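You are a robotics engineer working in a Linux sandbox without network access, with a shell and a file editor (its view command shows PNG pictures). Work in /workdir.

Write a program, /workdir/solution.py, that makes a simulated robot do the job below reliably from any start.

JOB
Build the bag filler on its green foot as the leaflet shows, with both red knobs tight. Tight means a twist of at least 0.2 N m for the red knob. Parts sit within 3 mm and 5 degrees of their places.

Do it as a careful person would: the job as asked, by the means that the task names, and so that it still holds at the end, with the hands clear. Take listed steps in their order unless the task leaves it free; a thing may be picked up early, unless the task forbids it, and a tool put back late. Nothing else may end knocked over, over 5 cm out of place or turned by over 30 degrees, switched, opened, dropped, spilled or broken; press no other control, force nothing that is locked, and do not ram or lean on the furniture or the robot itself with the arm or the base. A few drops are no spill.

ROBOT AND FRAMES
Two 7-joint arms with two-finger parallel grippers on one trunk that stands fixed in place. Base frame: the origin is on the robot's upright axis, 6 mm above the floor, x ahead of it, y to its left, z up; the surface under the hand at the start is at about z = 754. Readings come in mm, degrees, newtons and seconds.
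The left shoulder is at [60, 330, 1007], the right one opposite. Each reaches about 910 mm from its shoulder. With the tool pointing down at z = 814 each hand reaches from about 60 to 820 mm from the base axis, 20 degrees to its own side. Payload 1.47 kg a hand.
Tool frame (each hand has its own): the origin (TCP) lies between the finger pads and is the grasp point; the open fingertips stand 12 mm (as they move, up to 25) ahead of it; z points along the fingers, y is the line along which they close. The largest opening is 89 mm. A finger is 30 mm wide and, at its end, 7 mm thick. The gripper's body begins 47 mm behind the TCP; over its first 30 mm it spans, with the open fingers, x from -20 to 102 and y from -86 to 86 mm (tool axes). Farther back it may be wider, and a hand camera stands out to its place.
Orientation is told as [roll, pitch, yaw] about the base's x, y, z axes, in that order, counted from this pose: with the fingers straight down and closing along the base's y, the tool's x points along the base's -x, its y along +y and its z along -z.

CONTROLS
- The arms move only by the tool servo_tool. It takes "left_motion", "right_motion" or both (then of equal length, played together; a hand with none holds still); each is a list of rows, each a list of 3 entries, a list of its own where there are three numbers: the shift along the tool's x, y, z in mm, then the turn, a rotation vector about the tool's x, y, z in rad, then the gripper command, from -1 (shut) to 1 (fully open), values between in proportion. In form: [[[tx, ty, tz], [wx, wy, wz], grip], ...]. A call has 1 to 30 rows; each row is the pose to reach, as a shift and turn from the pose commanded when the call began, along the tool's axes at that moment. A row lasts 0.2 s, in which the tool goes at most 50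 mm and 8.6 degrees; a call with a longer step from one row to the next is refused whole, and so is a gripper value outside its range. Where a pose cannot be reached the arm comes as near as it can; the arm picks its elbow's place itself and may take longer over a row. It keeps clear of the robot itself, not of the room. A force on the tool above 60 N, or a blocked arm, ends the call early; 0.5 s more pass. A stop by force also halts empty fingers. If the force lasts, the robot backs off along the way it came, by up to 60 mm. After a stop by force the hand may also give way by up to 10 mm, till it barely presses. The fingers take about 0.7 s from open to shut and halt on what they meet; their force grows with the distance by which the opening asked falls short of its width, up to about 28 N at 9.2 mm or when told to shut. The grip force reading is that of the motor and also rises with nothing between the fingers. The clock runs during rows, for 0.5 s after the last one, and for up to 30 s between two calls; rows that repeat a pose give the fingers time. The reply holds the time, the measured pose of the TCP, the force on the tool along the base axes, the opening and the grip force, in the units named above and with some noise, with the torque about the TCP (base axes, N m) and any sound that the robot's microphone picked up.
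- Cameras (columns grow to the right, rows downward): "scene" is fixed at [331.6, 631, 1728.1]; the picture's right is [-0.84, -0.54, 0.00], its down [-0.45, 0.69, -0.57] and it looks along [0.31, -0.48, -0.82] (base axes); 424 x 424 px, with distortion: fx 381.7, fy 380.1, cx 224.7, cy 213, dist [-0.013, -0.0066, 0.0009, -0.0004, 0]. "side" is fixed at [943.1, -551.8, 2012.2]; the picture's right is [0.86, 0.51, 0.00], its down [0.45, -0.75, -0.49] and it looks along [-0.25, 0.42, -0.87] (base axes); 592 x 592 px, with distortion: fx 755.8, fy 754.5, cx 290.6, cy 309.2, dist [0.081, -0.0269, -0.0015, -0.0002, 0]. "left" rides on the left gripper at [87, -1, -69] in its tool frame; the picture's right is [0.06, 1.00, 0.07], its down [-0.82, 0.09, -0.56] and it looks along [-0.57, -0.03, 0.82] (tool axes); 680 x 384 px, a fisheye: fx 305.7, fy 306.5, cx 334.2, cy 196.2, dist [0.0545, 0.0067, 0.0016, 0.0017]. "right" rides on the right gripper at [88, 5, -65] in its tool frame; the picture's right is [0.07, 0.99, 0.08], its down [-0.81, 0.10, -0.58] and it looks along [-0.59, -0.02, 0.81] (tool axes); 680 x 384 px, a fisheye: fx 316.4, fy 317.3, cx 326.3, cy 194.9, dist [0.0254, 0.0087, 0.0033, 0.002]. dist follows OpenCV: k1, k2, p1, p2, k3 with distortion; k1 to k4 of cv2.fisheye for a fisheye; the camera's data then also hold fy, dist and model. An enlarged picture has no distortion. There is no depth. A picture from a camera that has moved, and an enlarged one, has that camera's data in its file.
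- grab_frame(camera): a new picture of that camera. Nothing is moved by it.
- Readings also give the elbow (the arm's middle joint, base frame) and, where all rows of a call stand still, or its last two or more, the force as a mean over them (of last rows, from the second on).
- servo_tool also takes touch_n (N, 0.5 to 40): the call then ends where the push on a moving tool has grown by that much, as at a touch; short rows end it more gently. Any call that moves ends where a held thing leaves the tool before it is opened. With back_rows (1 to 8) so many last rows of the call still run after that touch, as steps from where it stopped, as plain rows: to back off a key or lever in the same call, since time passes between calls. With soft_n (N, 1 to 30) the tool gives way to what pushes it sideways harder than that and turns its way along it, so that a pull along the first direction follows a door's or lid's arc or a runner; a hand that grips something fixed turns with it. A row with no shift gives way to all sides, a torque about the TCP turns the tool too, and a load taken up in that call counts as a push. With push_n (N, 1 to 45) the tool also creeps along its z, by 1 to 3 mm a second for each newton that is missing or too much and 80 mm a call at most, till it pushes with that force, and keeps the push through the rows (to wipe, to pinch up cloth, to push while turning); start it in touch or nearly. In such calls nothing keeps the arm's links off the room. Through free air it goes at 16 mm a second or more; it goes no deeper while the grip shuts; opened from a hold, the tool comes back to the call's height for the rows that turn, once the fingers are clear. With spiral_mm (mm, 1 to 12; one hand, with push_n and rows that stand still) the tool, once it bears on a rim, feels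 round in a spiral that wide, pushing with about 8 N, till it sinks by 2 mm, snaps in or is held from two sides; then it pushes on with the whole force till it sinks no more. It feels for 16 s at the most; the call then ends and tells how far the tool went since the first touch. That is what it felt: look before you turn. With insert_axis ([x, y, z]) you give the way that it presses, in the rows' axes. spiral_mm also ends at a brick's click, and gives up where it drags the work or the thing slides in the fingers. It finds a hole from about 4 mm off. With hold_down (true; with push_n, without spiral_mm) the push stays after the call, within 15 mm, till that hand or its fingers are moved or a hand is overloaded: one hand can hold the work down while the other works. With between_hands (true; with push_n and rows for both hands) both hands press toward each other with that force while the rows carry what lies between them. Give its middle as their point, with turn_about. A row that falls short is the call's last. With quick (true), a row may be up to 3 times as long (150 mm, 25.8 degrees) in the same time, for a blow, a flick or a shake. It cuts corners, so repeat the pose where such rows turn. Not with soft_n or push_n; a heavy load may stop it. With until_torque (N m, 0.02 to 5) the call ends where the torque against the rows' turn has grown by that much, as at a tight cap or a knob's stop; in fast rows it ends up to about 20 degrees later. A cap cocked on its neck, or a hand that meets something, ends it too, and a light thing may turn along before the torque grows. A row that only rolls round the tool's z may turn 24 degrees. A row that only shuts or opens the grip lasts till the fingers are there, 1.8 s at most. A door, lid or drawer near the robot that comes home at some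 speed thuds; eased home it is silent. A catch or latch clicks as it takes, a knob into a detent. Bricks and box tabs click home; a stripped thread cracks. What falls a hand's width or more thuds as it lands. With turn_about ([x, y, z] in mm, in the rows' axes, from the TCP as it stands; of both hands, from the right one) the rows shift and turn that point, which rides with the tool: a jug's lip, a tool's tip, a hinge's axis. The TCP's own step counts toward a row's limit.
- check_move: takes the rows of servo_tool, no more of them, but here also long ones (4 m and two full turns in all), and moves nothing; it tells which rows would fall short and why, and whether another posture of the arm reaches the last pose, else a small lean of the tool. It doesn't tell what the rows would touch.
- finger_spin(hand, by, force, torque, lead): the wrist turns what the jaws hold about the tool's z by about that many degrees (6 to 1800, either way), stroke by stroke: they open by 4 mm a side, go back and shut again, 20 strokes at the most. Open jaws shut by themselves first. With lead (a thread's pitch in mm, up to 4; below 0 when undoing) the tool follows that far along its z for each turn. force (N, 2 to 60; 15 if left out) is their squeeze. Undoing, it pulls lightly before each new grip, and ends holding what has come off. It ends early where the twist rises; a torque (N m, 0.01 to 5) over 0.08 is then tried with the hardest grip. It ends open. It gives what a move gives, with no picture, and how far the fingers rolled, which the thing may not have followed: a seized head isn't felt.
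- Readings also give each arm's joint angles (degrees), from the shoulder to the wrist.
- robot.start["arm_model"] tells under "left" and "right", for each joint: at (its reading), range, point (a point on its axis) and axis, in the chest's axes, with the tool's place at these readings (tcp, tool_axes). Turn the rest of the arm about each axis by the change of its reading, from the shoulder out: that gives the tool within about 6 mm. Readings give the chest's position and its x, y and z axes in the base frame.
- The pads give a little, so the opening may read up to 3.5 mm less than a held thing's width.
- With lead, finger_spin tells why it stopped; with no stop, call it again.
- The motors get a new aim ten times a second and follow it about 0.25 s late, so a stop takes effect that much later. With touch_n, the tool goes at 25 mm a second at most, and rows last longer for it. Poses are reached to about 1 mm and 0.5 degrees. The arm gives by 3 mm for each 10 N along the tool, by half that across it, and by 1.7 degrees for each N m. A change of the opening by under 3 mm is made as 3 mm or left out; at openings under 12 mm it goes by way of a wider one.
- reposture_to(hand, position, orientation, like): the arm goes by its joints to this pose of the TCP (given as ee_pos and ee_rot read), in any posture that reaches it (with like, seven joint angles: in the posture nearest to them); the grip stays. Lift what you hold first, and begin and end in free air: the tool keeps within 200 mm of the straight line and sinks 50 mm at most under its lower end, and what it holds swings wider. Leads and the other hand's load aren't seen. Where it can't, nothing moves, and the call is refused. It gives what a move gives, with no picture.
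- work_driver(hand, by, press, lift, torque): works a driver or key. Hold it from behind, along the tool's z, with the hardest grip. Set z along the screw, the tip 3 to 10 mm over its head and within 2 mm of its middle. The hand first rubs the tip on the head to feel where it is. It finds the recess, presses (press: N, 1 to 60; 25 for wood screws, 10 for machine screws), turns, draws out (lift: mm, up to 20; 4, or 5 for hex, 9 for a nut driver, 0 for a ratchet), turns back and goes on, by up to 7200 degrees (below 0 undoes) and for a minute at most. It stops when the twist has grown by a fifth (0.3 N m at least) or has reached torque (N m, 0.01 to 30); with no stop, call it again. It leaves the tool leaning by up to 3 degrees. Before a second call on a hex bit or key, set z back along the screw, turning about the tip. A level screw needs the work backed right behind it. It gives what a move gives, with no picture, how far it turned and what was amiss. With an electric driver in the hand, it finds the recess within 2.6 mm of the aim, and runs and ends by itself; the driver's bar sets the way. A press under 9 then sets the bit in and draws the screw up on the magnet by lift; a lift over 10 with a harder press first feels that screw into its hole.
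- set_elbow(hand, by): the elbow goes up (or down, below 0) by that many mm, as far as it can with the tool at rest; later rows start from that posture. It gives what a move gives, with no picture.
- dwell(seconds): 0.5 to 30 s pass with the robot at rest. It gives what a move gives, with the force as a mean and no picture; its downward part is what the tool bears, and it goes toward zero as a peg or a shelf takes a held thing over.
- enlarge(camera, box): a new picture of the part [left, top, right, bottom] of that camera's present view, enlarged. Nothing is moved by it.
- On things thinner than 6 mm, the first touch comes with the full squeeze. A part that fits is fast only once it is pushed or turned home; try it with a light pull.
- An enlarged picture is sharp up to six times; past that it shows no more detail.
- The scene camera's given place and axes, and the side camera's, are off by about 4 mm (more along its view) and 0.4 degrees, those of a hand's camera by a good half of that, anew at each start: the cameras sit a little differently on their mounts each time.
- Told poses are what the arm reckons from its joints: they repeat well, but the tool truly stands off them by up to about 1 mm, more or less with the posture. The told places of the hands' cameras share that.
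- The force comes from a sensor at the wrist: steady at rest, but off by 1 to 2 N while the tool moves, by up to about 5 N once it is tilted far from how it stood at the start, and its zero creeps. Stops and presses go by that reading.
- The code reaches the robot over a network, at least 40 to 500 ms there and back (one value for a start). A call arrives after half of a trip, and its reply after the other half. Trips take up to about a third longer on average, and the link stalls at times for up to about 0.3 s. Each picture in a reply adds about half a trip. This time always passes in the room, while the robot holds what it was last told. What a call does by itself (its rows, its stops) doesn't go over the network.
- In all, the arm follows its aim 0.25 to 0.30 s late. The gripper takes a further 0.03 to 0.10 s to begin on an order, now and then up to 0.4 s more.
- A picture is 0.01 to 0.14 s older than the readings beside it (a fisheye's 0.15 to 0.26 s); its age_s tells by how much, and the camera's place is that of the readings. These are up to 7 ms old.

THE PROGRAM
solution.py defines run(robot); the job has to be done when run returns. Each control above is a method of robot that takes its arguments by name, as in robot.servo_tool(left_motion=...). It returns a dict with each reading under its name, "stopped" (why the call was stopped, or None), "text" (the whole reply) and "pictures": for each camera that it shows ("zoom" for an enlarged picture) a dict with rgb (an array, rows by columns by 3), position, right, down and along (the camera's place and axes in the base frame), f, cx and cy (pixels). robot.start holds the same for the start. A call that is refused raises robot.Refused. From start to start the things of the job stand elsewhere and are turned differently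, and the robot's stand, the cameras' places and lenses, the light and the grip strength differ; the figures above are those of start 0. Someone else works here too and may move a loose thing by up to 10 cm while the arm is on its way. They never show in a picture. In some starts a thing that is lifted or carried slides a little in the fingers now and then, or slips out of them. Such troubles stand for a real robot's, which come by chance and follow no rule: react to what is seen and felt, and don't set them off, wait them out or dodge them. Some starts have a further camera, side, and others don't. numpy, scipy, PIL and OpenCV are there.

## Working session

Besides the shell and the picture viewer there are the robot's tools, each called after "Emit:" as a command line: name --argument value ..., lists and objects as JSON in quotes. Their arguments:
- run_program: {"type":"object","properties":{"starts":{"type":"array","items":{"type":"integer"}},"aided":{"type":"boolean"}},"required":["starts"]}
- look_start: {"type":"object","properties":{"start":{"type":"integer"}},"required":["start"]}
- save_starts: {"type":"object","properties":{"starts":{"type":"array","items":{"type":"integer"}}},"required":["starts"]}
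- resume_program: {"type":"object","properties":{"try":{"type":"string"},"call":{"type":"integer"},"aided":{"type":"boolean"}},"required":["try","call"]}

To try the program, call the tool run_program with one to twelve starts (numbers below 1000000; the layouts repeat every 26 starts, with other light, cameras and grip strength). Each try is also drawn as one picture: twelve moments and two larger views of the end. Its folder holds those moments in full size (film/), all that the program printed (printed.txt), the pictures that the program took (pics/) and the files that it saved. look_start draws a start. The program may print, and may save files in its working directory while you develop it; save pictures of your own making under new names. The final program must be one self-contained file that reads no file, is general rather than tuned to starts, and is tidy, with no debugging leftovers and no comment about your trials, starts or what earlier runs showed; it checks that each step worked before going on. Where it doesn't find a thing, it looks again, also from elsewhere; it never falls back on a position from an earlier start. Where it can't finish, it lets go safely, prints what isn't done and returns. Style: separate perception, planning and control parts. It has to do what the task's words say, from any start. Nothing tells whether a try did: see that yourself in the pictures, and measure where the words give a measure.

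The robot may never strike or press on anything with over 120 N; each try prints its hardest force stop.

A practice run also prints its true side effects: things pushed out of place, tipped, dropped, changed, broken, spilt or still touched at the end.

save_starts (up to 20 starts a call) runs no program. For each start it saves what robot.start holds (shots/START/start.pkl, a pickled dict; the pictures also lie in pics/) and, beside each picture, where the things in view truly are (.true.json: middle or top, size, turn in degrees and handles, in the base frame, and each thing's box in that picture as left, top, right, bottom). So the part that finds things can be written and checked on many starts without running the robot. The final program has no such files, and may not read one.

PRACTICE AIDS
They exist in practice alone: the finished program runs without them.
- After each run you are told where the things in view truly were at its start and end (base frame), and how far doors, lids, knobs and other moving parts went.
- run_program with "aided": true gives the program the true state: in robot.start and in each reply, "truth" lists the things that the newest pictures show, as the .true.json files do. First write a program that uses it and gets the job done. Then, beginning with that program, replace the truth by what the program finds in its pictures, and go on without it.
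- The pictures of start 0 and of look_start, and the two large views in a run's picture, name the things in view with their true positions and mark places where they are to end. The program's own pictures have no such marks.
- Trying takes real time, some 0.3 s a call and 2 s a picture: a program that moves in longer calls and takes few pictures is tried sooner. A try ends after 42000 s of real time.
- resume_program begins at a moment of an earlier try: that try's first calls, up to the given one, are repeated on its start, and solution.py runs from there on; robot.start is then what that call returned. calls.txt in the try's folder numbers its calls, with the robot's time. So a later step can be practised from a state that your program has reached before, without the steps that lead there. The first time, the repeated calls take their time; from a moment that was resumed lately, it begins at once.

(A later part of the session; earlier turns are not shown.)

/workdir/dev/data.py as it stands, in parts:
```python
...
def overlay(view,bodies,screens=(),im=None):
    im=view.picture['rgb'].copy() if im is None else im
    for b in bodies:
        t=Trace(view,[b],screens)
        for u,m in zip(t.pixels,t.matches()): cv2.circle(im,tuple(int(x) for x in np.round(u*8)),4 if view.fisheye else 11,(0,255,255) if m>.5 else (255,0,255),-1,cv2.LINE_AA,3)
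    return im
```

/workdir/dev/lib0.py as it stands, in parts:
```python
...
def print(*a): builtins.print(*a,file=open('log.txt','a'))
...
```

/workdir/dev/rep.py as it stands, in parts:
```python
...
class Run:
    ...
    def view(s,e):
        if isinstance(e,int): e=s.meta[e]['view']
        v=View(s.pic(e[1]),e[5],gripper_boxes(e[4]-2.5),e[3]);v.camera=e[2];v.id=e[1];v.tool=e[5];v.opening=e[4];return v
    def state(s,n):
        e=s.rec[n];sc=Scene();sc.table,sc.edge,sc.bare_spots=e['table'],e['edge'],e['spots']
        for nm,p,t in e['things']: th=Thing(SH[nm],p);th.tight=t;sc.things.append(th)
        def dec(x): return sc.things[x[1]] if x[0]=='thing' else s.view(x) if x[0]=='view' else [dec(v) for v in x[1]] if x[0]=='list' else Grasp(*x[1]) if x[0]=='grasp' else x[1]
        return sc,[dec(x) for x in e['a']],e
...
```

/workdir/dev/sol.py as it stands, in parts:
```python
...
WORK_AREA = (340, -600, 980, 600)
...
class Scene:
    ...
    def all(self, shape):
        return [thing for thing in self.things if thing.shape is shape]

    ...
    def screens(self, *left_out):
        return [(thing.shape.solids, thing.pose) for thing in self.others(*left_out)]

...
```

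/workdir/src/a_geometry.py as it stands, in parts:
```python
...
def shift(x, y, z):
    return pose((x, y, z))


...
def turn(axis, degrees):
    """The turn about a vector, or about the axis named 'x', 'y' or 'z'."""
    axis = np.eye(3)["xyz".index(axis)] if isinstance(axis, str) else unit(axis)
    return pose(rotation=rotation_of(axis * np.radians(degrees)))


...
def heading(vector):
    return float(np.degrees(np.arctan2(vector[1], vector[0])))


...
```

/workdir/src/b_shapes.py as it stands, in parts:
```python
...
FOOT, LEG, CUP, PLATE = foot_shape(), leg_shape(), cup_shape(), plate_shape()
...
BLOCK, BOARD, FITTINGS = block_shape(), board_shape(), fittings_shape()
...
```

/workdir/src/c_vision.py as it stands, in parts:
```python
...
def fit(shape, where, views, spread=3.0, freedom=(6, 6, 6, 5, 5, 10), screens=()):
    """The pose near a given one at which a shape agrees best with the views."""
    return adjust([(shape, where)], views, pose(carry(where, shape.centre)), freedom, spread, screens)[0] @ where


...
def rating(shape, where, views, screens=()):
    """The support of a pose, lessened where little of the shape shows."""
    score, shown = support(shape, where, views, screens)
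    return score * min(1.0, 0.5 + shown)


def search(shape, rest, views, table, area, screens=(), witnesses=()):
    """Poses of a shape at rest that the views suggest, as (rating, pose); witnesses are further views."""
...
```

Emit:
run_program --starts '[13,0,5]' --aided true

```text
start 13: the program ran to its end; ended at 762 s after 262 calls; force stops 0; side effects: none; picture: runs/011_start13/film.png
truly, at the start (base frame, mm): green filler foot middle [557.0, 5.0, 771.0], turned -29.0 degrees; square leg middle [556.0, 259.0, 830.0], turned 77.0 degrees; square leg middle [541.0, 191.0, 830.0], turned 77.0 degrees; white bag cup middle [664.0, -298.0, 810.0], turned 90.0 degrees; green bridge plate middle [473.0, -261.0, 776.0], turned 103.0 degrees; orange hopper middle [587.0, -177.0, 812.0], turned -89.0 degrees; red knob middle [491.0, 253.0, 783.0], turned 12.0 degrees; red knob middle [499.0, 208.0, 783.0], turned -94.0 degrees; leg block middle [524.0, 230.0, 763.0], turned -103.0 degrees; hopper board middle [555.0, -234.0, 776.0], turned -77.0 degrees; bag filler leaflet middle [720.0, 455.0, 886.0], turned -90.0 degrees
truly, at the end (base frame, mm): green filler foot middle [538.0, 17.0, 771.0], turned -29.0 degrees; square leg middle [468.0, 56.0, 836.0], turned 59.0 degrees; square leg middle [608.0, -22.0, 836.0], turned 59.0 degrees; white bag cup middle [538.0, 16.0, 814.0], turned 106.0 degrees; green bridge plate middle [538.0, 16.0, 895.0], turned 151.0 degrees; orange hopper middle [587.0, -177.0, 812.0], turned -89.0 degrees; red knob middle [468.0, 56.0, 910.0], turned 55.0 degrees; red knob middle [608.0, -22.0, 910.0], turned 90.0 degrees; leg block middle [524.0, 230.0, 763.0], turned -103.0 degrees; hopper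 board middle [555.0, -234.0, 776.0], turned -77.0 degrees; carton flap middle [794.0, 46.0, 755.0], turned to -0.1 degrees (shut 0.0, open 80.0); white counting dish middle [344.0, -630.0, 769.0], turned -141.0 degrees; kitchen scale tare button middle [475.0, -637.0, 772.0], slid to -0.0 (shut 0.0, open 2.0); steel tab middle [888.0, 104.0, 765.0], turned -49.0 degrees; steel tab middle [897.0, 68.0, 766.0], turned -48.0 degrees; steel tab middle [902.0, 80.0, 766.0], turned 16.0 degrees
truly, parts that move: carton flap turns from 0 (shut) to 80 (open) degrees: -0.1 at the start, -0.1 to -0.1 on the way, -0.1 at the end; kitchen scale tare button slides from 0 (shut) to 2 (open) mm: -0 at the start, -0 to -0 on the way, -0 at the end
run(_Robot(robot))
         ~~~~^^^^^^^^^^^^^^^
  File "solution.py", line 1816, in run
    undone = builder.build()
  File "solution.py", line 1797, in build
    done = self.advance()
  File "solution.py", line 1752, in advance
    self.bring(step)
    ~~~~~~~~~~^^^^^^
  File "solution.py", line 1767, in bring
    if not plan and not planner.next_transfer(step)[1]:
                        ~~~~~~~~~~~~~~~~~~~~~^^^^^^
  File "solution.py", line 1222, in next_transfer
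    return best[1:] if best else (parts[0], None)
                                  ~~~~~^^^
IndexError: list index out of range

start 0: the program ran to its end; ended at 206 s after 105 calls; force stops 0; side effects: none; picture: runs/011_start0/film.png
truly, at the start (base frame, mm): green filler foot middle [698.0, -2.0, 772.0], turned -138.0 degrees; square leg middle [651.0, 272.0, 830.0], turned 99.0 degrees; square leg middle [662.0, 203.0, 830.0], turned -167.0 degrees; white bag cup middle [709.0, -329.0, 811.0], turned 0.0 degrees; green bridge plate middle [598.0, -274.0, 773.0], turned -35.0 degrees; orange hopper middle [755.0, -200.0, 811.0], turned -99.0 degrees; red knob middle [605.0, 257.0, 784.0], turned -126.0 degrees; red knob middle [603.0, 180.0, 784.0], turned 169.0 degrees; hopper board middle [675.0, -241.0, 777.0], turned -79.0 degrees; leg block middle [632.0, 234.0, 764.0], turned -81.0 degrees
truly, at the end (base frame, mm): green filler foot middle [657.0, 41.0, 772.0], turned -176.0 degrees; square leg middle [651.0, 272.0, 830.0], turned 99.0 degrees; square leg middle [662.0, 203.0, 830.0], turned -167.0 degrees; white bag cup middle [709.0, -329.0, 811.0], turned 0.0 degrees; green bridge plate middle [598.0, -274.0, 773.0], turned -35.0 degrees; orange hopper middle [755.0, -200.0, 811.0], turned -99.0 degrees; red knob middle [605.0, 257.0, 784.0], turned -126.0 degrees; red knob middle [603.0, 180.0, 784.0], turned 169.0 degrees; white counting dish middle [398.0, -633.0, 770.0], turned -39.0 degrees; leg block middle [632.0, 234.0, 764.0], turned -81.0 degrees
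truly, parts that move: carton flap turns from 0 (shut) to 80 (open) degrees: -0.1 at the start, -0.1 to -0.1 on the way, -0.1 at the end
Trouble: the foot slipped out of the fingers
Trouble: the foot has moved
Not done: first leg, second leg, cup, bridge plate, first knob, second knob, hopper

start 5: the program ran to its end; ended at 245 s after 120 calls; force stops 0; side effects: none; picture: runs/011_start5/film.png
truly, at the start (base frame, mm): green filler foot middle [558.0, -157.0, 769.0], turned -6.0 degrees; square leg middle [534.0, 96.0, 827.0], turned -57.0 degrees; square leg middle [568.0, 35.0, 827.0], turned -55.0 degrees; white bag cup middle [669.0, -434.0, 808.0], turned 2.0 degrees; green bridge plate middle [549.0, -365.0, 771.0], turned 150.0 degrees; orange hopper middle [651.0, -314.0, 810.0], turned 74.0 degrees; red knob middle [486.0, 59.0, 781.0], turned -85.0 degrees; red knob middle [530.0, -11.0, 781.0], turned 27.0 degrees; leg block middle [530.0, 54.0, 760.0], turned -61.0 degrees; hopper board middle [613.0, -368.0, 773.0], turned -82.0 degrees; bag filler leaflet middle [725.0, 324.0, 883.0], turned -90.0 degrees; carton flap middle [795.0, -79.0, 753.0], turned to -0.1 degrees (shut 0.0, open 80.0); kitchen scale tare button middle [515.0, -669.0, 770.0], slid to -0.0 (shut 0.0, open 2.0); steel tab middle [887.0, -21.0, 763.0], turned -48.0 degrees
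truly, at the end (base frame, mm): green filler foot middle [437.0, -122.0, 769.0], turned -14.0 degrees; square leg middle [514.0, -142.0, 833.0], turned -104.0 degrees; square leg middle [568.0, 35.0, 827.0], turned -55.0 degrees; white bag cup middle [669.0, -434.0, 808.0], turned 2.0 degrees; green bridge plate middle [549.0, -365.0, 771.0], turned 150.0 degrees; orange hopper middle [651.0, -314.0, 810.0], turned 74.0 degrees; red knob middle [486.0, 59.0, 781.0], turned -85.0 degrees; red knob middle [530.0, -11.0, 781.0], turned 27.0 degrees; hopper board middle [613.0, -368.0, 773.0], turned -82.0 degrees; amber tab packet middle [533.0, 610.0, 760.0], turned 117.0 degrees; bag filler leaflet middle [725.0, 324.0, 883.0], turned -90.0 degrees; clear tab packet middle [557.0, 645.0, 783.0], turned -72.0 degrees; kitchen scale tare button middle [515.0, -669.0, 770.0], slid to -0.0 (shut 0.0, open 2.0); clear five-packet tub middle [580.0, 634.0, 765.0], turned -63.0 degrees
truly, parts that move: carton flap turns from 0 (shut) to 80 (open) degrees: -0.1 at the start, -0.1 to -0.1 on the way, -0.1 at the end; kitchen scale tare button slides from 0 (shut) to 2 (open) mm: -0 at the start, -0 to -0 on the way, -0 at the end
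Trouble: there is no way to take the leg
Trouble: there is no way to take the leg
Not done: second leg, cup, bridge plate, first knob, second knob, hopper
```

```bash
cd /workdir; cat > dev/lg <<'EOF'
#!/bin/bash
# lg RUN [from [to]] : steps; with V=1 also the motions
awk -v a=${2:-0} -v b=${3:-99999} '{if($2~/^#/){n=substr($2,2)+0}; if(n>=a&&n<=b)print}' /workdir/runs/$1*/log.txt | ( [ -n "$V" ] && cat || grep -v '    \. ' ) | grep -v '^ *$' | sed -e 's/  */ /g' -e 's/\[ /[/g' -e 's/servo_ //' -e "s/'//g" -e 's/, / /g' | cut -c1-${W:-170}
EOF
chmod +x dev/lg; dev/lg 011_start13 | grep -v '> aim\|> lower\|pin_down\|> insert\|> inspect\|> locate'
```

```text
0s #2 > survey
64s #32 =survey[0] pic21 None 29s 
 foot@[557.3 4.8 770.8] tilt 0.0 err [0.3 -0.2 -0.2] (0) 
 hopper@[585.7 -175.7 812.9] tilt 2.5 err [-1.3 1.3 0.9] (0) 
 plate@[473.1 -261.1 777.4] tilt 0.9 err [0.1 -0.1 1.4] (0) 
 leg block@[524.3 229.5 761.8] tilt 0.8 err [0.3 -0.5 -1.2] (0) 
 knob@[499. 207.9 782.8] tilt 0.4 err [-0. -0.1 -0.2] (0) 
 knob@[490.6 253.5 781.5] tilt 1.1 err [-0.4 0.5 -1.5] (0) 
 leg@[541. 189.7 828. ] tilt 0.4 err [0. -1.3 -2. ] (0) 
 leg@[555.4 258.5 826.9] tilt 0.7 err [-0.6 -0.5 -3.1] (0) 
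 hopper board@[537.2 -238. 777.2] tilt 0.6 err [-17.8 -4. 1.2] (0) 
 cup@[663.3 -299.1 810. ] tilt 0.3 err [-0.7 -1.1 0. ] (0) 
64s #32 > tow_foot 
84s #39 =refit_foot[1] pic23 0.83 cam [0.2 0. 0. ] [0.9 1.4 -0. ] 0s foot@[557.1 5.3 770.8] tilt 0.0 err [0.1 0.3 -0.2] (0) moved 0.5 0.1
114s #54 =refit_foot[2] pic26 0.83 cam [0.2 0. -0. ] [0.2 0.6 0. ] 0s foot@[537.8 16.2 770.7] tilt 0.0 err [-0.2 -0.8 -0.3] (0) moved 0.8 0.2
123s #59 =refit[4] pic28 0.91 0s leg@[541. 190.1 829.6] tilt 0.0 err [-0. -0.9 -0.4] (0) moved 1.6 0.6
123s #59 > pick left leg cost 0.0 lean 0 at [-0. 0. 113.3] open 44 relay False 
127s #62 =refit[5] pic29 0.91 0s leg@[541. 190.1 829.6] tilt 0.0 err [0. -0.9 -0.4] (0) moved 0.1 0.3
139s #68 =refit_held[6] pic30 0.96 0s leg@[541.8 189.9 884.8] tilt 0.1 err [-0.2 -1.1 -0.2] (0) moved 0.4 0.3
143s #70 =refit_held[7] pic31 0.97 0s leg@[607.6 -22.6 881.7] tilt 0.1 err [-0.4 -0.6 -0.3] (0) moved 0.2 0.1
143s #70 =refit_built[8] pic31 0.79 0s foot@[537.7 16.1 770.7] tilt 0.0 err [-0.3 -0.9 -0.3] (0) moved 0.1 0.1
153s #74 short 0.5
153s #75 =refit_held[9] pic32 0.93 0s leg@[607.7 -22.8 835.5] tilt 0.1 err [-0.3 -0.8 -0.5] (0) moved 0.2 0.1
170s #84 =refit_foot[10] pic34 0.85 cam [0. 0. -0.] [-0.3 0. -0. ] 0s foot@[538. 16.3 770.6] tilt 0.0 err [-0. -0.7 -0.4] (0) moved 0.3 0.0
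170s #84 =refit[11] pic34 0.84 0s leg@[607.9 -22.8 836. ] tilt 0.0 err [-0.1 -0.8 0. ] (0) moved 1.2 0.5
179s #88 =refit[13] pic36 0.92 0s leg@[556.4 258. 829.5] tilt 0.0 err [0.4 -1. -0.5] (0) moved 2.8 0.8
179s #88 > pick left leg cost 0.0 lean 0 at [-0. 0. 113.3] open 44 relay False 
184s #91 =refit[14] pic37 0.88 0s leg@[556.3 258.2 829.5] tilt 0.0 err [0.3 -0.8 -0.5] (0) moved 0.3 0.6
196s #97 =refit_held[15] pic38 1.01 0s leg@[556.7 258.2 885.1] tilt 0.2 err [0.7 -0.8 0.1] (0) moved 0.4 0.2
200s #99 =refit_held[16] pic39 0.96 0s leg@[468.4 55.7 881.5] tilt 0.3 err [0.4 -0.3 -0.5] (0) moved 0.4 0.2
200s #99 =refit_built[17] pic39 0.89 0s foot@[537.9 16.5 770.6] tilt 0.0 err [-0.1 -0.5 -0.4] (0) moved 0.3 0.0
210s #103 short 1.0
210s #104 =refit_held[18] pic40 0.9 0s leg@[468.1 55.7 835.7] tilt 0.4 err [0.1 -0.3 -0.3] (0) moved 0.2 0.1
233s #114 =refit_foot[19] pic42 0.90 cam [0.1 -0. 0.1] [1.8 0.9 0.1] 0s foot@[538. 16.7 771. ] tilt 0.0 err [0. -0.3 0. ] (0) moved 0.5 0.1
233s #114 =refit[20] pic42 0.75 0s leg@[607.7 -22.4 836.9] tilt 0.0 err [-0.3 -0.4 0.9] (0) moved 0.5 1.0
233s #114 =refit[21] pic42 0.83 0s leg@[467.7 55.7 835.8] tilt 0.0 err [-0.3 -0.3 -0.2] (0) moved 0.7 0.1
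243s #118 =refit[23] pic44 1.0 0s cup@[663.7 -298. 810.8] tilt 0.0 err [-0.3 -0. 0.8] (0) moved 1.4 0.3
243s #118 > pick right cup cost 0.0 lean 0 at [-0. 0. 87.6] open 78 relay False 
247s #121 =refit[24] pic45 0.98 0s cup@[663.7 -298.1 810.7] tilt 0.0 err [-0.3 -0.1 0.7] (0) moved 0.1 0.0
258s #127 =refit_held[25] pic46 1.07 0s cup@[663.9 -297.9 865.5] tilt 0.2 err [-0.1 1.1 0.5] (0) moved 0.7 0.2
265s #129 =refit_held[26] pic47 1.03 0s cup@[538.5 16.7 841.6] tilt 0.4 err [-0.5 0.7 -0.4] (1) moved 0.5 0.1
265s #129 =refit_built[27] pic47 0.87 0s foot@[537.8 17.2 771. ] tilt 0.0 err [-0.2 0.2 0. ] (0) moved 0.5 0.0
273s #133 short 0.9
273s #134 =refit_held[28] pic48 0.99 0s cup@[538.6 17.7 814.8] tilt 0.5 err [-0.4 0.7 -0.2] (1) moved 0.4 0.2
289s #143 =refit_foot[29] pic50 0.84 cam [0.1 -0. -0. ] [-0.3 -0.4 0. ] 0s foot@[538. 16.7 771. ] tilt 0.0 err [-0. -0.3 -0. ] (0) moved 0.5 0.0
289s #143 =refit[30] pic50 0.77 0s leg@[607.7 -22.2 836.8] tilt 0.0 err [-0.3 -0.2 0.8] (0) moved 0.1 0.5
289s #143 =refit[31] pic50 0.83 0s leg@[467.7 55.8 835.7] tilt 0.0 err [-0.3 -0.2 -0.3] (0) moved 0.1 0.3
289s #143 =refit[32] pic50 0.93 0s cup@[537.8 16.5 814.8] tilt 0.0 err [-0.2 0.5 0.8] (0) moved 0.8 0.0
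299s #148 =refit[34] pic52 0.95 0s plate@[473.1 -261.1 775.8] tilt 0.0 err [0.1 -0.1 -0.2] (0) moved 1.6 0.9
299s #148 > pick right plate cost 1.4 lean 0 at [-0. 0. 19.6] open 74 relay False 
303s #151 =refit[35] pic53 0.93 0s plate@[473. -261.1 775.8] tilt 0.0 err [-0. -0.1 -0.2] (0) moved 0.1 0.0
313s #157 =refit_held[36] pic54 1.06 0s plate@[472.5 -260.2 830.5] tilt 0.2 err [-0.5 0.8 -0.5] (0) moved 1.0 0.3
318s #159 =refit_held[37] pic55 1.06 0s plate@[537.5 16.5 933.4] tilt 0.1 err [-0.5 0.5 -0.6] (0) moved 0.6 0.0
318s #159 =refit_built[38] pic55 0.62 0s foot@[538. 16.7 771. ] tilt 0.0 err [-0. -0.3 -0. ] (0) moved 0.0 0.0
328s #163 short 0.9
328s #164 =refit_held[39] pic56 1.02 0s plate@[538. 16.9 894.7] tilt 0.1 err [-0. -0.1 -0.3] (0) moved 0.4 0.1
353s #174 =refit_foot[40] pic58 0.71 cam [-0.1 -0. -0. ] [0.4 0. 0. ] 0s foot@[538. 16.2 770.8] tilt 0.0 err [0. -0.8 -0.2] (0) moved 0.6 0.1
353s #174 =refit[41] pic58 0.68 0s cup@[537.9 16.6 813.8] tilt 0.7 err [-0.1 0.6 -0.2] (0) moved 1.0 0.7
353s #174 =refit[42] pic58 0.86 0s plate@[538.2 16. 894.4] tilt 0.0 err [0.2 -0. -0.6] (0) moved 1.2 0.2
363s #179 =refit[44] pic60 0.96 0s knob@[499. 208.1 783.5] tilt 0.0 err [0. 0.1 0.5] (0) moved 0.7 0.5
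363s #179 > pick left knob cost 2.8 lean 0 at [-0. 0. 29.4] open 51 relay False 
367s #182 =refit[45] pic61 0.97 0s knob@[499. 208.1 783.5] tilt 0.0 err [0. 0.1 0.5] (0) moved 0.1 0.0
377s #188 =refit_held[46] pic62 1.02 0s knob@[499.1 207.7 838.3] tilt 0.4 err [0.1 -0.3 0.3] (0) moved 0.6 0.3
377s #188 > start_thread left knob
386s #191 =refit_held[47] pic63 1.01 0s knob@[608.1 -23.2 938.4] tilt 0.2 err [0.1 -0.2 0.4] (0) moved 0.7 0.1
386s #191 =refit_built[48] pic63 0.81 0s foot@[537.8 16.1 770.8] tilt 0.0 err [-0.2 -0.9 -0.2] (0) moved 0.3 0.1
394s #196 short 1.0
408s #202 > tighten left knob
538s #213 =refit_foot[49] pic65 0.69 cam [-0.1 0. 0. ] [-0.2 -0.2 0. ] 0s foot@[537.9 16.3 770.8] tilt 0.0 err [-0.1 -0.7 -0.2] (0) moved 0.2 0.1
538s #213 =refit[50] pic65 0.74 0s cup@[537.9 16.8 813.7] tilt 0.8 err [-0.1 0.8 -0.3] (0) moved 0.2 0.1
538s #213 =refit[51] pic65 0.9 0s plate@[538.2 15.7 894.3] tilt 0.0 err [0.2 -0.3 -0.7] (0) moved 0.4 0.3
538s #213 =refit[52] pic65 0.88 0s knob@[607.7 -22.4 910.3] tilt 0.0 err [-0.3 -0.4 0.3] (0) moved 2.2 17.9
547s #217 =refit[54] pic67 0.98 0s knob@[490.6 253.2 783.9] tilt 0.0 err [0.6 0.2 0.9] (0) moved 2.4 3.6
547s #217 > pick left knob cost 2.8 lean 0 at [-0. 0. 29.4] open 51 relay False 
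553s #220 =refit[55] pic68 0.96 0s knob@[490.5 253.2 783.6] tilt 0.0 err [0.5 0.2 0.6] (0) moved 0.3 0.0
564s #226 =refit_held[56] pic69 1.05 0s knob@[490.5 253.4 838.8] tilt 0.1 err [-0.5 0.4 0.8] (0) moved 0.1 0.1
564s #226 > start_thread left knob
568s #228 =refit_held[57] pic70 1.05 0s knob@[467.9 54.6 937.6] tilt 0.2 err [-0.1 -0.4 0.6] (0) moved 0.2 0.1
568s #228 =refit_built[58] pic70 0.78 0s foot@[537.8 16.2 770.8] tilt 0.0 err [-0.2 -0.8 -0.2] (0) moved 0.2 0.1
576s #233 short 1.1
590s #239 > tighten left knob
728s #250 =refit_foot[59] pic72 0.68 cam [0. -0. 0.] [-0.4 0.8 -0.2] 0s foot@[538.1 16.5 770.8] tilt 0.0 err [0.1 -0.5 -0.2] (0) moved 0.4 0.0
728s #250 =refit[60] pic72 0.68 0s cup@[537.9 16.7 817.9] tilt 0.0 err [-0.1 0.7 3.9] (0) moved 4.2 0.8
728s #250 =refit[61] pic72 0.85 0s plate@[538.2 15.8 894.7] tilt 0.0 err [0.2 -0.2 -0.3] (0) moved 0.5 0.0
728s #250 =refit[62] pic72 0.9 0s knob@[607.6 -22.4 910.9] tilt 0.0 err [-0.4 -0.4 0.9] (0) moved 0.6 0.0
728s #250 =refit[63] pic72 0.85 0s knob@[467.8 55.5 910.5] tilt 0.0 err [-0.2 -0.5 0.5] (0) moved 0.6 16.8
751s #257 =refit_foot[64] pic74 0.69 cam [-0. -0. -0.] [0.1 0.3 0. ] 0s foot@[537.8 16.4 770.8] tilt 0.0 err [-0.2 -0.6 -0.2] (0) moved 0.3 0.1
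751s #257 =refit[65] pic74 0.92 0s plate@[538.1 15.7 894.5] tilt 0.0 err [0.1 -0.3 -0.5] (0) moved 0.3 0.1
751s #257 =refit[66] pic74 0.87 0s knob@[607.5 -22.3 910.7] tilt 0.0 err [-0.5 -0.3 0.7] (0) moved 0.3 0.3
751s #257 =refit[67] pic74 0.87 0s knob@[467.6 55.3 910.2] tilt 0.0 err [-0.4 -0.7 0.2] (0) moved 0.4 0.1
761s #262 =refit[69] pic76 0.98 0s cup@[537.7 16.3 814.1] tilt 0.0 err [-0.3 0.3 0.1] (0) moved 3.8 0.0
761s #262 Traceback (most recent call last):
 File "solution.py" line 1881 in run
 try: _run(_Robot(robot))
 ~~~~^^^^^^^^^^^^^^^
 File "solution.py" line 1816 in run
 undone = builder.build()
 File "solution.py" line 1797 in build
 done = self.advance()
 File "solution.py" line 1752 in advance
 self.bring(step)
 ~~~~~~~~~~^^^^^^
 File "solution.py" line 1767 in bring
 if not plan and not planner.next_transfer(step)[1]:
 ~~~~~~~~~~~~~~~~~~~~~^^^^^^
 File "solution.py" line 1222 in next_transfer
 return best[1:] if best else (parts[0] None)
 ~~~~~^^^
IndexError: list index out of range
761s #262 END
```

```bash
cd /workdir; dev/lg 011_start0 | grep -v '^ '; V=1 dev/lg 011_start0 | grep -B5 'TROUBLE the foot sl'; echo; dev/lg 011_start5 | tail -22
```

```text
0s #2 > survey
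97s #58 =survey[0] pic33 None 29s 
97s #58 > tow_foot 
106s #59 > inspect right
120s #65 =refit_foot[1] pic35 0.86 cam [0.2 -0.1 0.1] [-0.7 0.4 -0.8] 0s foot@[697.6 -2.1 772.1] tilt 0.0 err [-0.4 -0.1 0.1] (0) moved 1.3 0.0
143s #74 TROUBLE the foot slipped out of the fingers
146s #75 > survey
169s #94 =survey[2] pic48 None 5s 
169s #94 > tow_foot 
178s #95 > inspect left
193s #101 =refit_foot[3] pic50 0.81 cam [0.1 0. 0.2] [-2.2 -0.5 -0. ] 0s foot@[597.4 -1.8 772.2] tilt 0.0 err [0.4 0.2 0.2] (0) moved 1.7 0.2
200s #104 TROUBLE the foot has moved
206s #105 END
132s #70 . r 4 {touch_n: 5} [638.7 -55.0 798.8] [0.0 0.0 -138.1] F [0.0 0.0 0.0] [0.0 0.0 -0.01] w 52.1 J [-7. 55. -13.] 
133s #71 . r 2 {touch_n: 5} [637.8 -55.7 794.4] [0.0 0.0 -138.2] F [0.0 0.0 0.1] [0.0 0.0 -0.01] w 52.1 J [-7. 54. -13.] 
135s #72 . r 2 [637.8 -55.9 794.4] [0.0 0.0 -138.1] F [0.2 -0.7 0.4] [0.22 0.07 0.15] w 31.8 J [-7. 54. -13.] 
142s #73 . r 30 {touch_n: 25} [500.0 -11.2 794.8] [0.2 0.5 -176.7] F [7.9 -0.2 0.1] [-0.01 -0.15 0.01] w 31.8 J [-2. 42. 34.] 
143s #74 . r 7 {touch_n: 25} [471.7 -2.1 794.4] [0.0 -0.1 180.0] F [0.0 0.0 0.0] [0.0 0.01 -0.02] w 0.0 J [-2. 40. 40.] stopped in row 6 (right hand): the held thing left
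143s #74 TROUBLE the foot slipped out of the fingers

190s #91 =pin_down[15] pic34 1.0 0s leg@[567.9 35.1 810.1] tilt 179.9 err [-0.1 0.1 -16.9] (0) moved 0.4 1.0
190s #91 TROUBLE there is no way to take the leg
190s #91 > survey
212s #108 =survey[17] pic44 None 2s 
 leg@[514.3 -143.1 833.3] tilt 0.0 err [0.3 -1.1 0.3] (0) 
 foot@[436.8 -122.7 768.2] tilt 0.0 err [-0.2 -0.7 -0.8] (0) 
 hopper@[649.3 -313.9 810.3] tilt 2.4 err [-1.7 0.1 0.3] (0) 
 plate@[549.1 -365.5 771. ] tilt 5.3 err [0.1 -0.5 0. ] (5) 
 leg block@[529.5 52.8 758.9] tilt 0.1 err [0.5 -1.2 -1.1] (0) 
 knob@[486.1 58. 780.1] tilt 2.7 err [0.1 -1. -0.9] (0) 
 knob@[530.4 -11.8 780.4] tilt 2.3 err [0.4 -0.8 -0.6] (0) 
 leg@[568.3 35.1 827. ] tilt 0.5 err [0.3 0.1 0. ] (0) 
 hopper board@[612.4 -367.9 775.5] tilt 0.5 err [-0.6 0.1 2.5] (0) 
 cup@[668.4 -434.8 805.9] tilt 3.4 err [-0.6 -0.8 -2.1] (0) 
217s #109 > inspect left
232s #115 =refit_foot[18] pic46 0.85 cam [0. 0. -0.] [-0.3 0.6 0. ] 0s foot@[436.5 -122. 768.2] tilt 0.0 err [-0.5 -0. -0.8] (0) moved 0.7 0.1
232s #115 =refit[19] pic46 0.73 0s leg@[514. -142.1 834. ] tilt 0.0 err [0. -0.1 1. ] (0) moved 0.7 0.3
232s #115 > locate left leg
241s #119 =refit[21] pic48 0.92 0s leg@[568.1 34.7 809.7] tilt 179.8 err [0.1 -0.3 -17.3] (0) moved 15.8 179.5
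241s #119 =pin_down[20] pic48 1.0 0s leg@[568.1 34.7 809.7] tilt 179.8 err [0.1 -0.3 -17.3] (0) moved 15.8 179.5
241s #119 TROUBLE there is no way to take the leg
245s #120 END
```

```bash
cd /workdir; V=1 W=330 dev/lg 011_start13 192 207; V=1 dev/lg 011_start5 | grep -A6 'touch_n: 25' | head -9;  dev/lg 011_start5 | grep refit_foot | head -2; cd dev; cat > w7.py <<'EOF'
from rep import *
np.set_printoptions(legacy='1.25')
R=Run('011_start13');sc,a,e=R.state(1);V=[R.view(x) for x in R.rec[0]['a'][0][1]]
b=sc.all(BOARD)[0];S=sc.screens(b,*sc.all(FITTINGS),*sc.all(CUP))
t0=time.time()
for s,p in search(BOARD,BOARD.rests[0],V,sc.table,WORK_AREA,S): print(round(s,2),p[:3,3],round(heading(p[:3,0])))
print(time.time()-t0)
T=fit(BOARD,shift(555,-234,753)@turn('z',-77),V,2,screens=S);print(rating(BOARD,T,V,S),T[:3,3])
ims=[overlay(v,[(BOARD,T)],S) for v in V]
cv2.imwrite('z.jpg',np.vstack([np.hstack(ims[:2]),np.hstack(ims[2:])])[:,:,::-1])
EOF
python w7.py
```

```text
388s #192 . l 3 [608.3 -22.6 957.5] [0.1 0.0 -108.0] F [0.0 0.6 -0.4] [-0.09 0.0 0.0] w 29.1 J [27. 81. 92.] 
388s #192 > lower left 
390s #193 . l 4 {touch_n: 4} [607.1 -22.4 945.2] [0.1 0.0 -108.1] F [0.0 0.7 -0.4] [-0.1 -0.02 0.01] w 29.1 J [27. 79. 92.] 
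391s #194 . l 3 {touch_n: 4} [607.4 -22.3 940.8] [0.0 0.0 -108.1] F [-0.2 0.6 -0.4] [-0.09 -0.05 0.0] w 29.1 J [27. 78. 92.] 
392s #195 . l 2 {touch_n: 4} [607.7 -22.1 938.5] [0.0 0.0 -108.0] F [-0.3 0.4 -0.4] [-0.04 -0.04 0.01] w 29.1 J [27. 78. 92.] 
394s #196 . l 7 {touch_n: 3.5} [607.7 -22.2 935.6] [0.0 0.0 -108.0] F [-0.5 0.6 -0.1] [-0.03 -0.04 0.0] w 29.1 J [27. 78. 92.] stopped in row 6 (left hand): the force on the tool changed by as much as was asked; the commanded pose now lies on the rows line as far along as th 
394s #196 short 1.0
399s #197 . l 18 {until_torque: 0.2} [607.5 -23.0 935.0] [0.0 0.1 115.7] F [-0.3 1.2 2.8] [0.08 0.12 0.03] w 29.1 J [10. 74. -36.] 
402s #198 . l 14 {until_torque: 0.2} [606.9 -22.4 934.8] [0.0 0.1 4.1] F [-1.7 2.0 2.9] [0.12 0.11 0.03] w 29.1 J [-3. 74. -142.] 
404s #199 . l 5 [607.0 -22.6 934.9] [0.0 0.1 4.2] F [-0.9 2.3 -3.7] [0.08 0.09 0.02] w 29.1 J [-3. 74. -142.] 
406s #200 . l 3 [607.2 -22.7 935.3] [0.1 0.1 4.2] F [-1.3 2.3 -3.7] [0.14 0.11 0.03] w 29.1 J [-3. 74. -142.] 
407s #201 . l 2 [607.0 -22.4 936.4] [-0.1 0.0 4.2] F [-0.7 1.4 -3.0] [0.12 0.07 0.03] w 29.1 J [-3. 74. -142.] 
408s #202 . l 2 [606.8 -22.5 937.5] [-0.1 0.0 4.2] F [0.0 0.9 -0.3] [-0.12 -0.02 0.01] w 43.2 J [-3. 74. -142.] 
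408s #202 > tighten left knob
413s #203 . l 22 [608.3 -22.7 933.6] [-0.1 0.1 86.9] F [-0.1 0.5 -0.2] [-0.07 -0.03 0.01] w 43.2 J [7. 74. -64.] 
414s #204 . l 2 [607.5 -23.5 933.5] [-0.1 0.1 86.9] F [-0.3 0.6 -0.1] [-0.09 -0.05 0.01] w 43.2 J [7. 74. -64.] 
479s #205 . finger l 0 {hand: left by: 1800 lead: 1.25 torque: 0.32} [606.9 -22.0 932.2] [0.0 0.2 -12.9] F [-0.1 0.5 -0.3] [-0.06 -0.02 0.0] w 44.8 J [-20. 76. -150.] {fingers rolled: 1000.0 strokes: 7}
524s #206 . finger l 0 {hand: left by: 1800 lead: 1.25 torque: 0.32} [607.9 -22.3 931.4] [0.8 0.0 82.7] F [0.1 0.5 0.1] [-0.05 -0.01 0.01] w 44.5 J [-11. 76. -59.] the twist at the wrist rose to the torque asked for {fingers rolled: 500.0 strokes: 5}
526s #207 . l 5 [608.4 -22.5 971.0] [0.9 0.0 82.6] F [0.0 1.0 0.0] [-0.11 -0.01 0.02] w 44.5 J [-11. 82. -60.] 
526s #207 > inspect left
88s #39 . l 26 {touch_n: 25} [356.9 -101.1 787.3] [-0.2 -0.2 165.4] F [1.6 1.4 -2.2] [-0.16 -0.06 0.27] w 32.0 J [-7. 40. 46.] 
89s #40 . l 2 [357.7 -102.7 791.3] [0.0 0.0 165.0] F [-0.1 -0.1 0.2] [0.02 -0.03 0.01] w 51.5 J [-7. 40. 46.] 
90s #41 . l 5 [357.2 -103.0 836.6] [0.0 0.0 165.0] F [-0.2 0.1 0.5] [-0.01 -0.03 0.0] w 51.5 J [-6. 46. 44.] 
90s #41 > inspect left
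92s #42 . l 2 [357.2 -102.9 836.5] [0.0 0.0 165.0] F [-0.1 0.0 0.5] [0.01 -0.02 0.0] w 88.9 J [-6. 46. 44.] 
96s #43 . l 14 [434.4 -121.8 934.4] [0.1 -0.1 -125.6] F [-0.1 0.0 0.1] [0.01 -0.01 0.01] w 88.9 J [-0. 65. 105.] 
100s #45 . l 20 [435.2 -120.6 934.5] [0.0 0.0 96.2] F [-0.1 -0.1 0.4] [0.02 -0.02 0.01] w 88.9 J [-10. 66. -27.] 
68s #31 =refit_foot[1] pic17 0.84 cam [0.3 -0. -0. ] [1.2 -1. 0.5] 0s foot@[557.8 -157.2 769. ] tilt 0.0 err [-0.2 -0.2 0. ] (0) moved 1.0 0.1
103s #47 =refit_foot[2] pic20 0.81 cam [0.1 0. 0.5] [-0.7 0.3 0. ] 0s foot@[436.5 -122. 768.2] tilt 0.0 err [-0.5 -0. -0.8] (0) moved 3.7 0.2
0.72 [ 536.96 -238.11  754.19] 13
0.37 [923.01 117.62 752.81] -3
0.38 [ 906.33 -240.4   747.73] -1
0.38 [ 596.95 -228.11  746.48] 9
0.37 [907.32 -52.57 759.9 ] -2
0.42 [852.3  -30.08 749.6 ] 85
0.71 [ 536.99 -238.09  754.27] 13
0.48 [ 584.27 -227.06  753.32] 13
0.71 [ 537.   -238.1   754.23] 13
0.48 [ 584.23 -227.03  753.45] 13
2.4919021129608154
0.8738120833869542 [ 555.32 -233.77  754.03]
```

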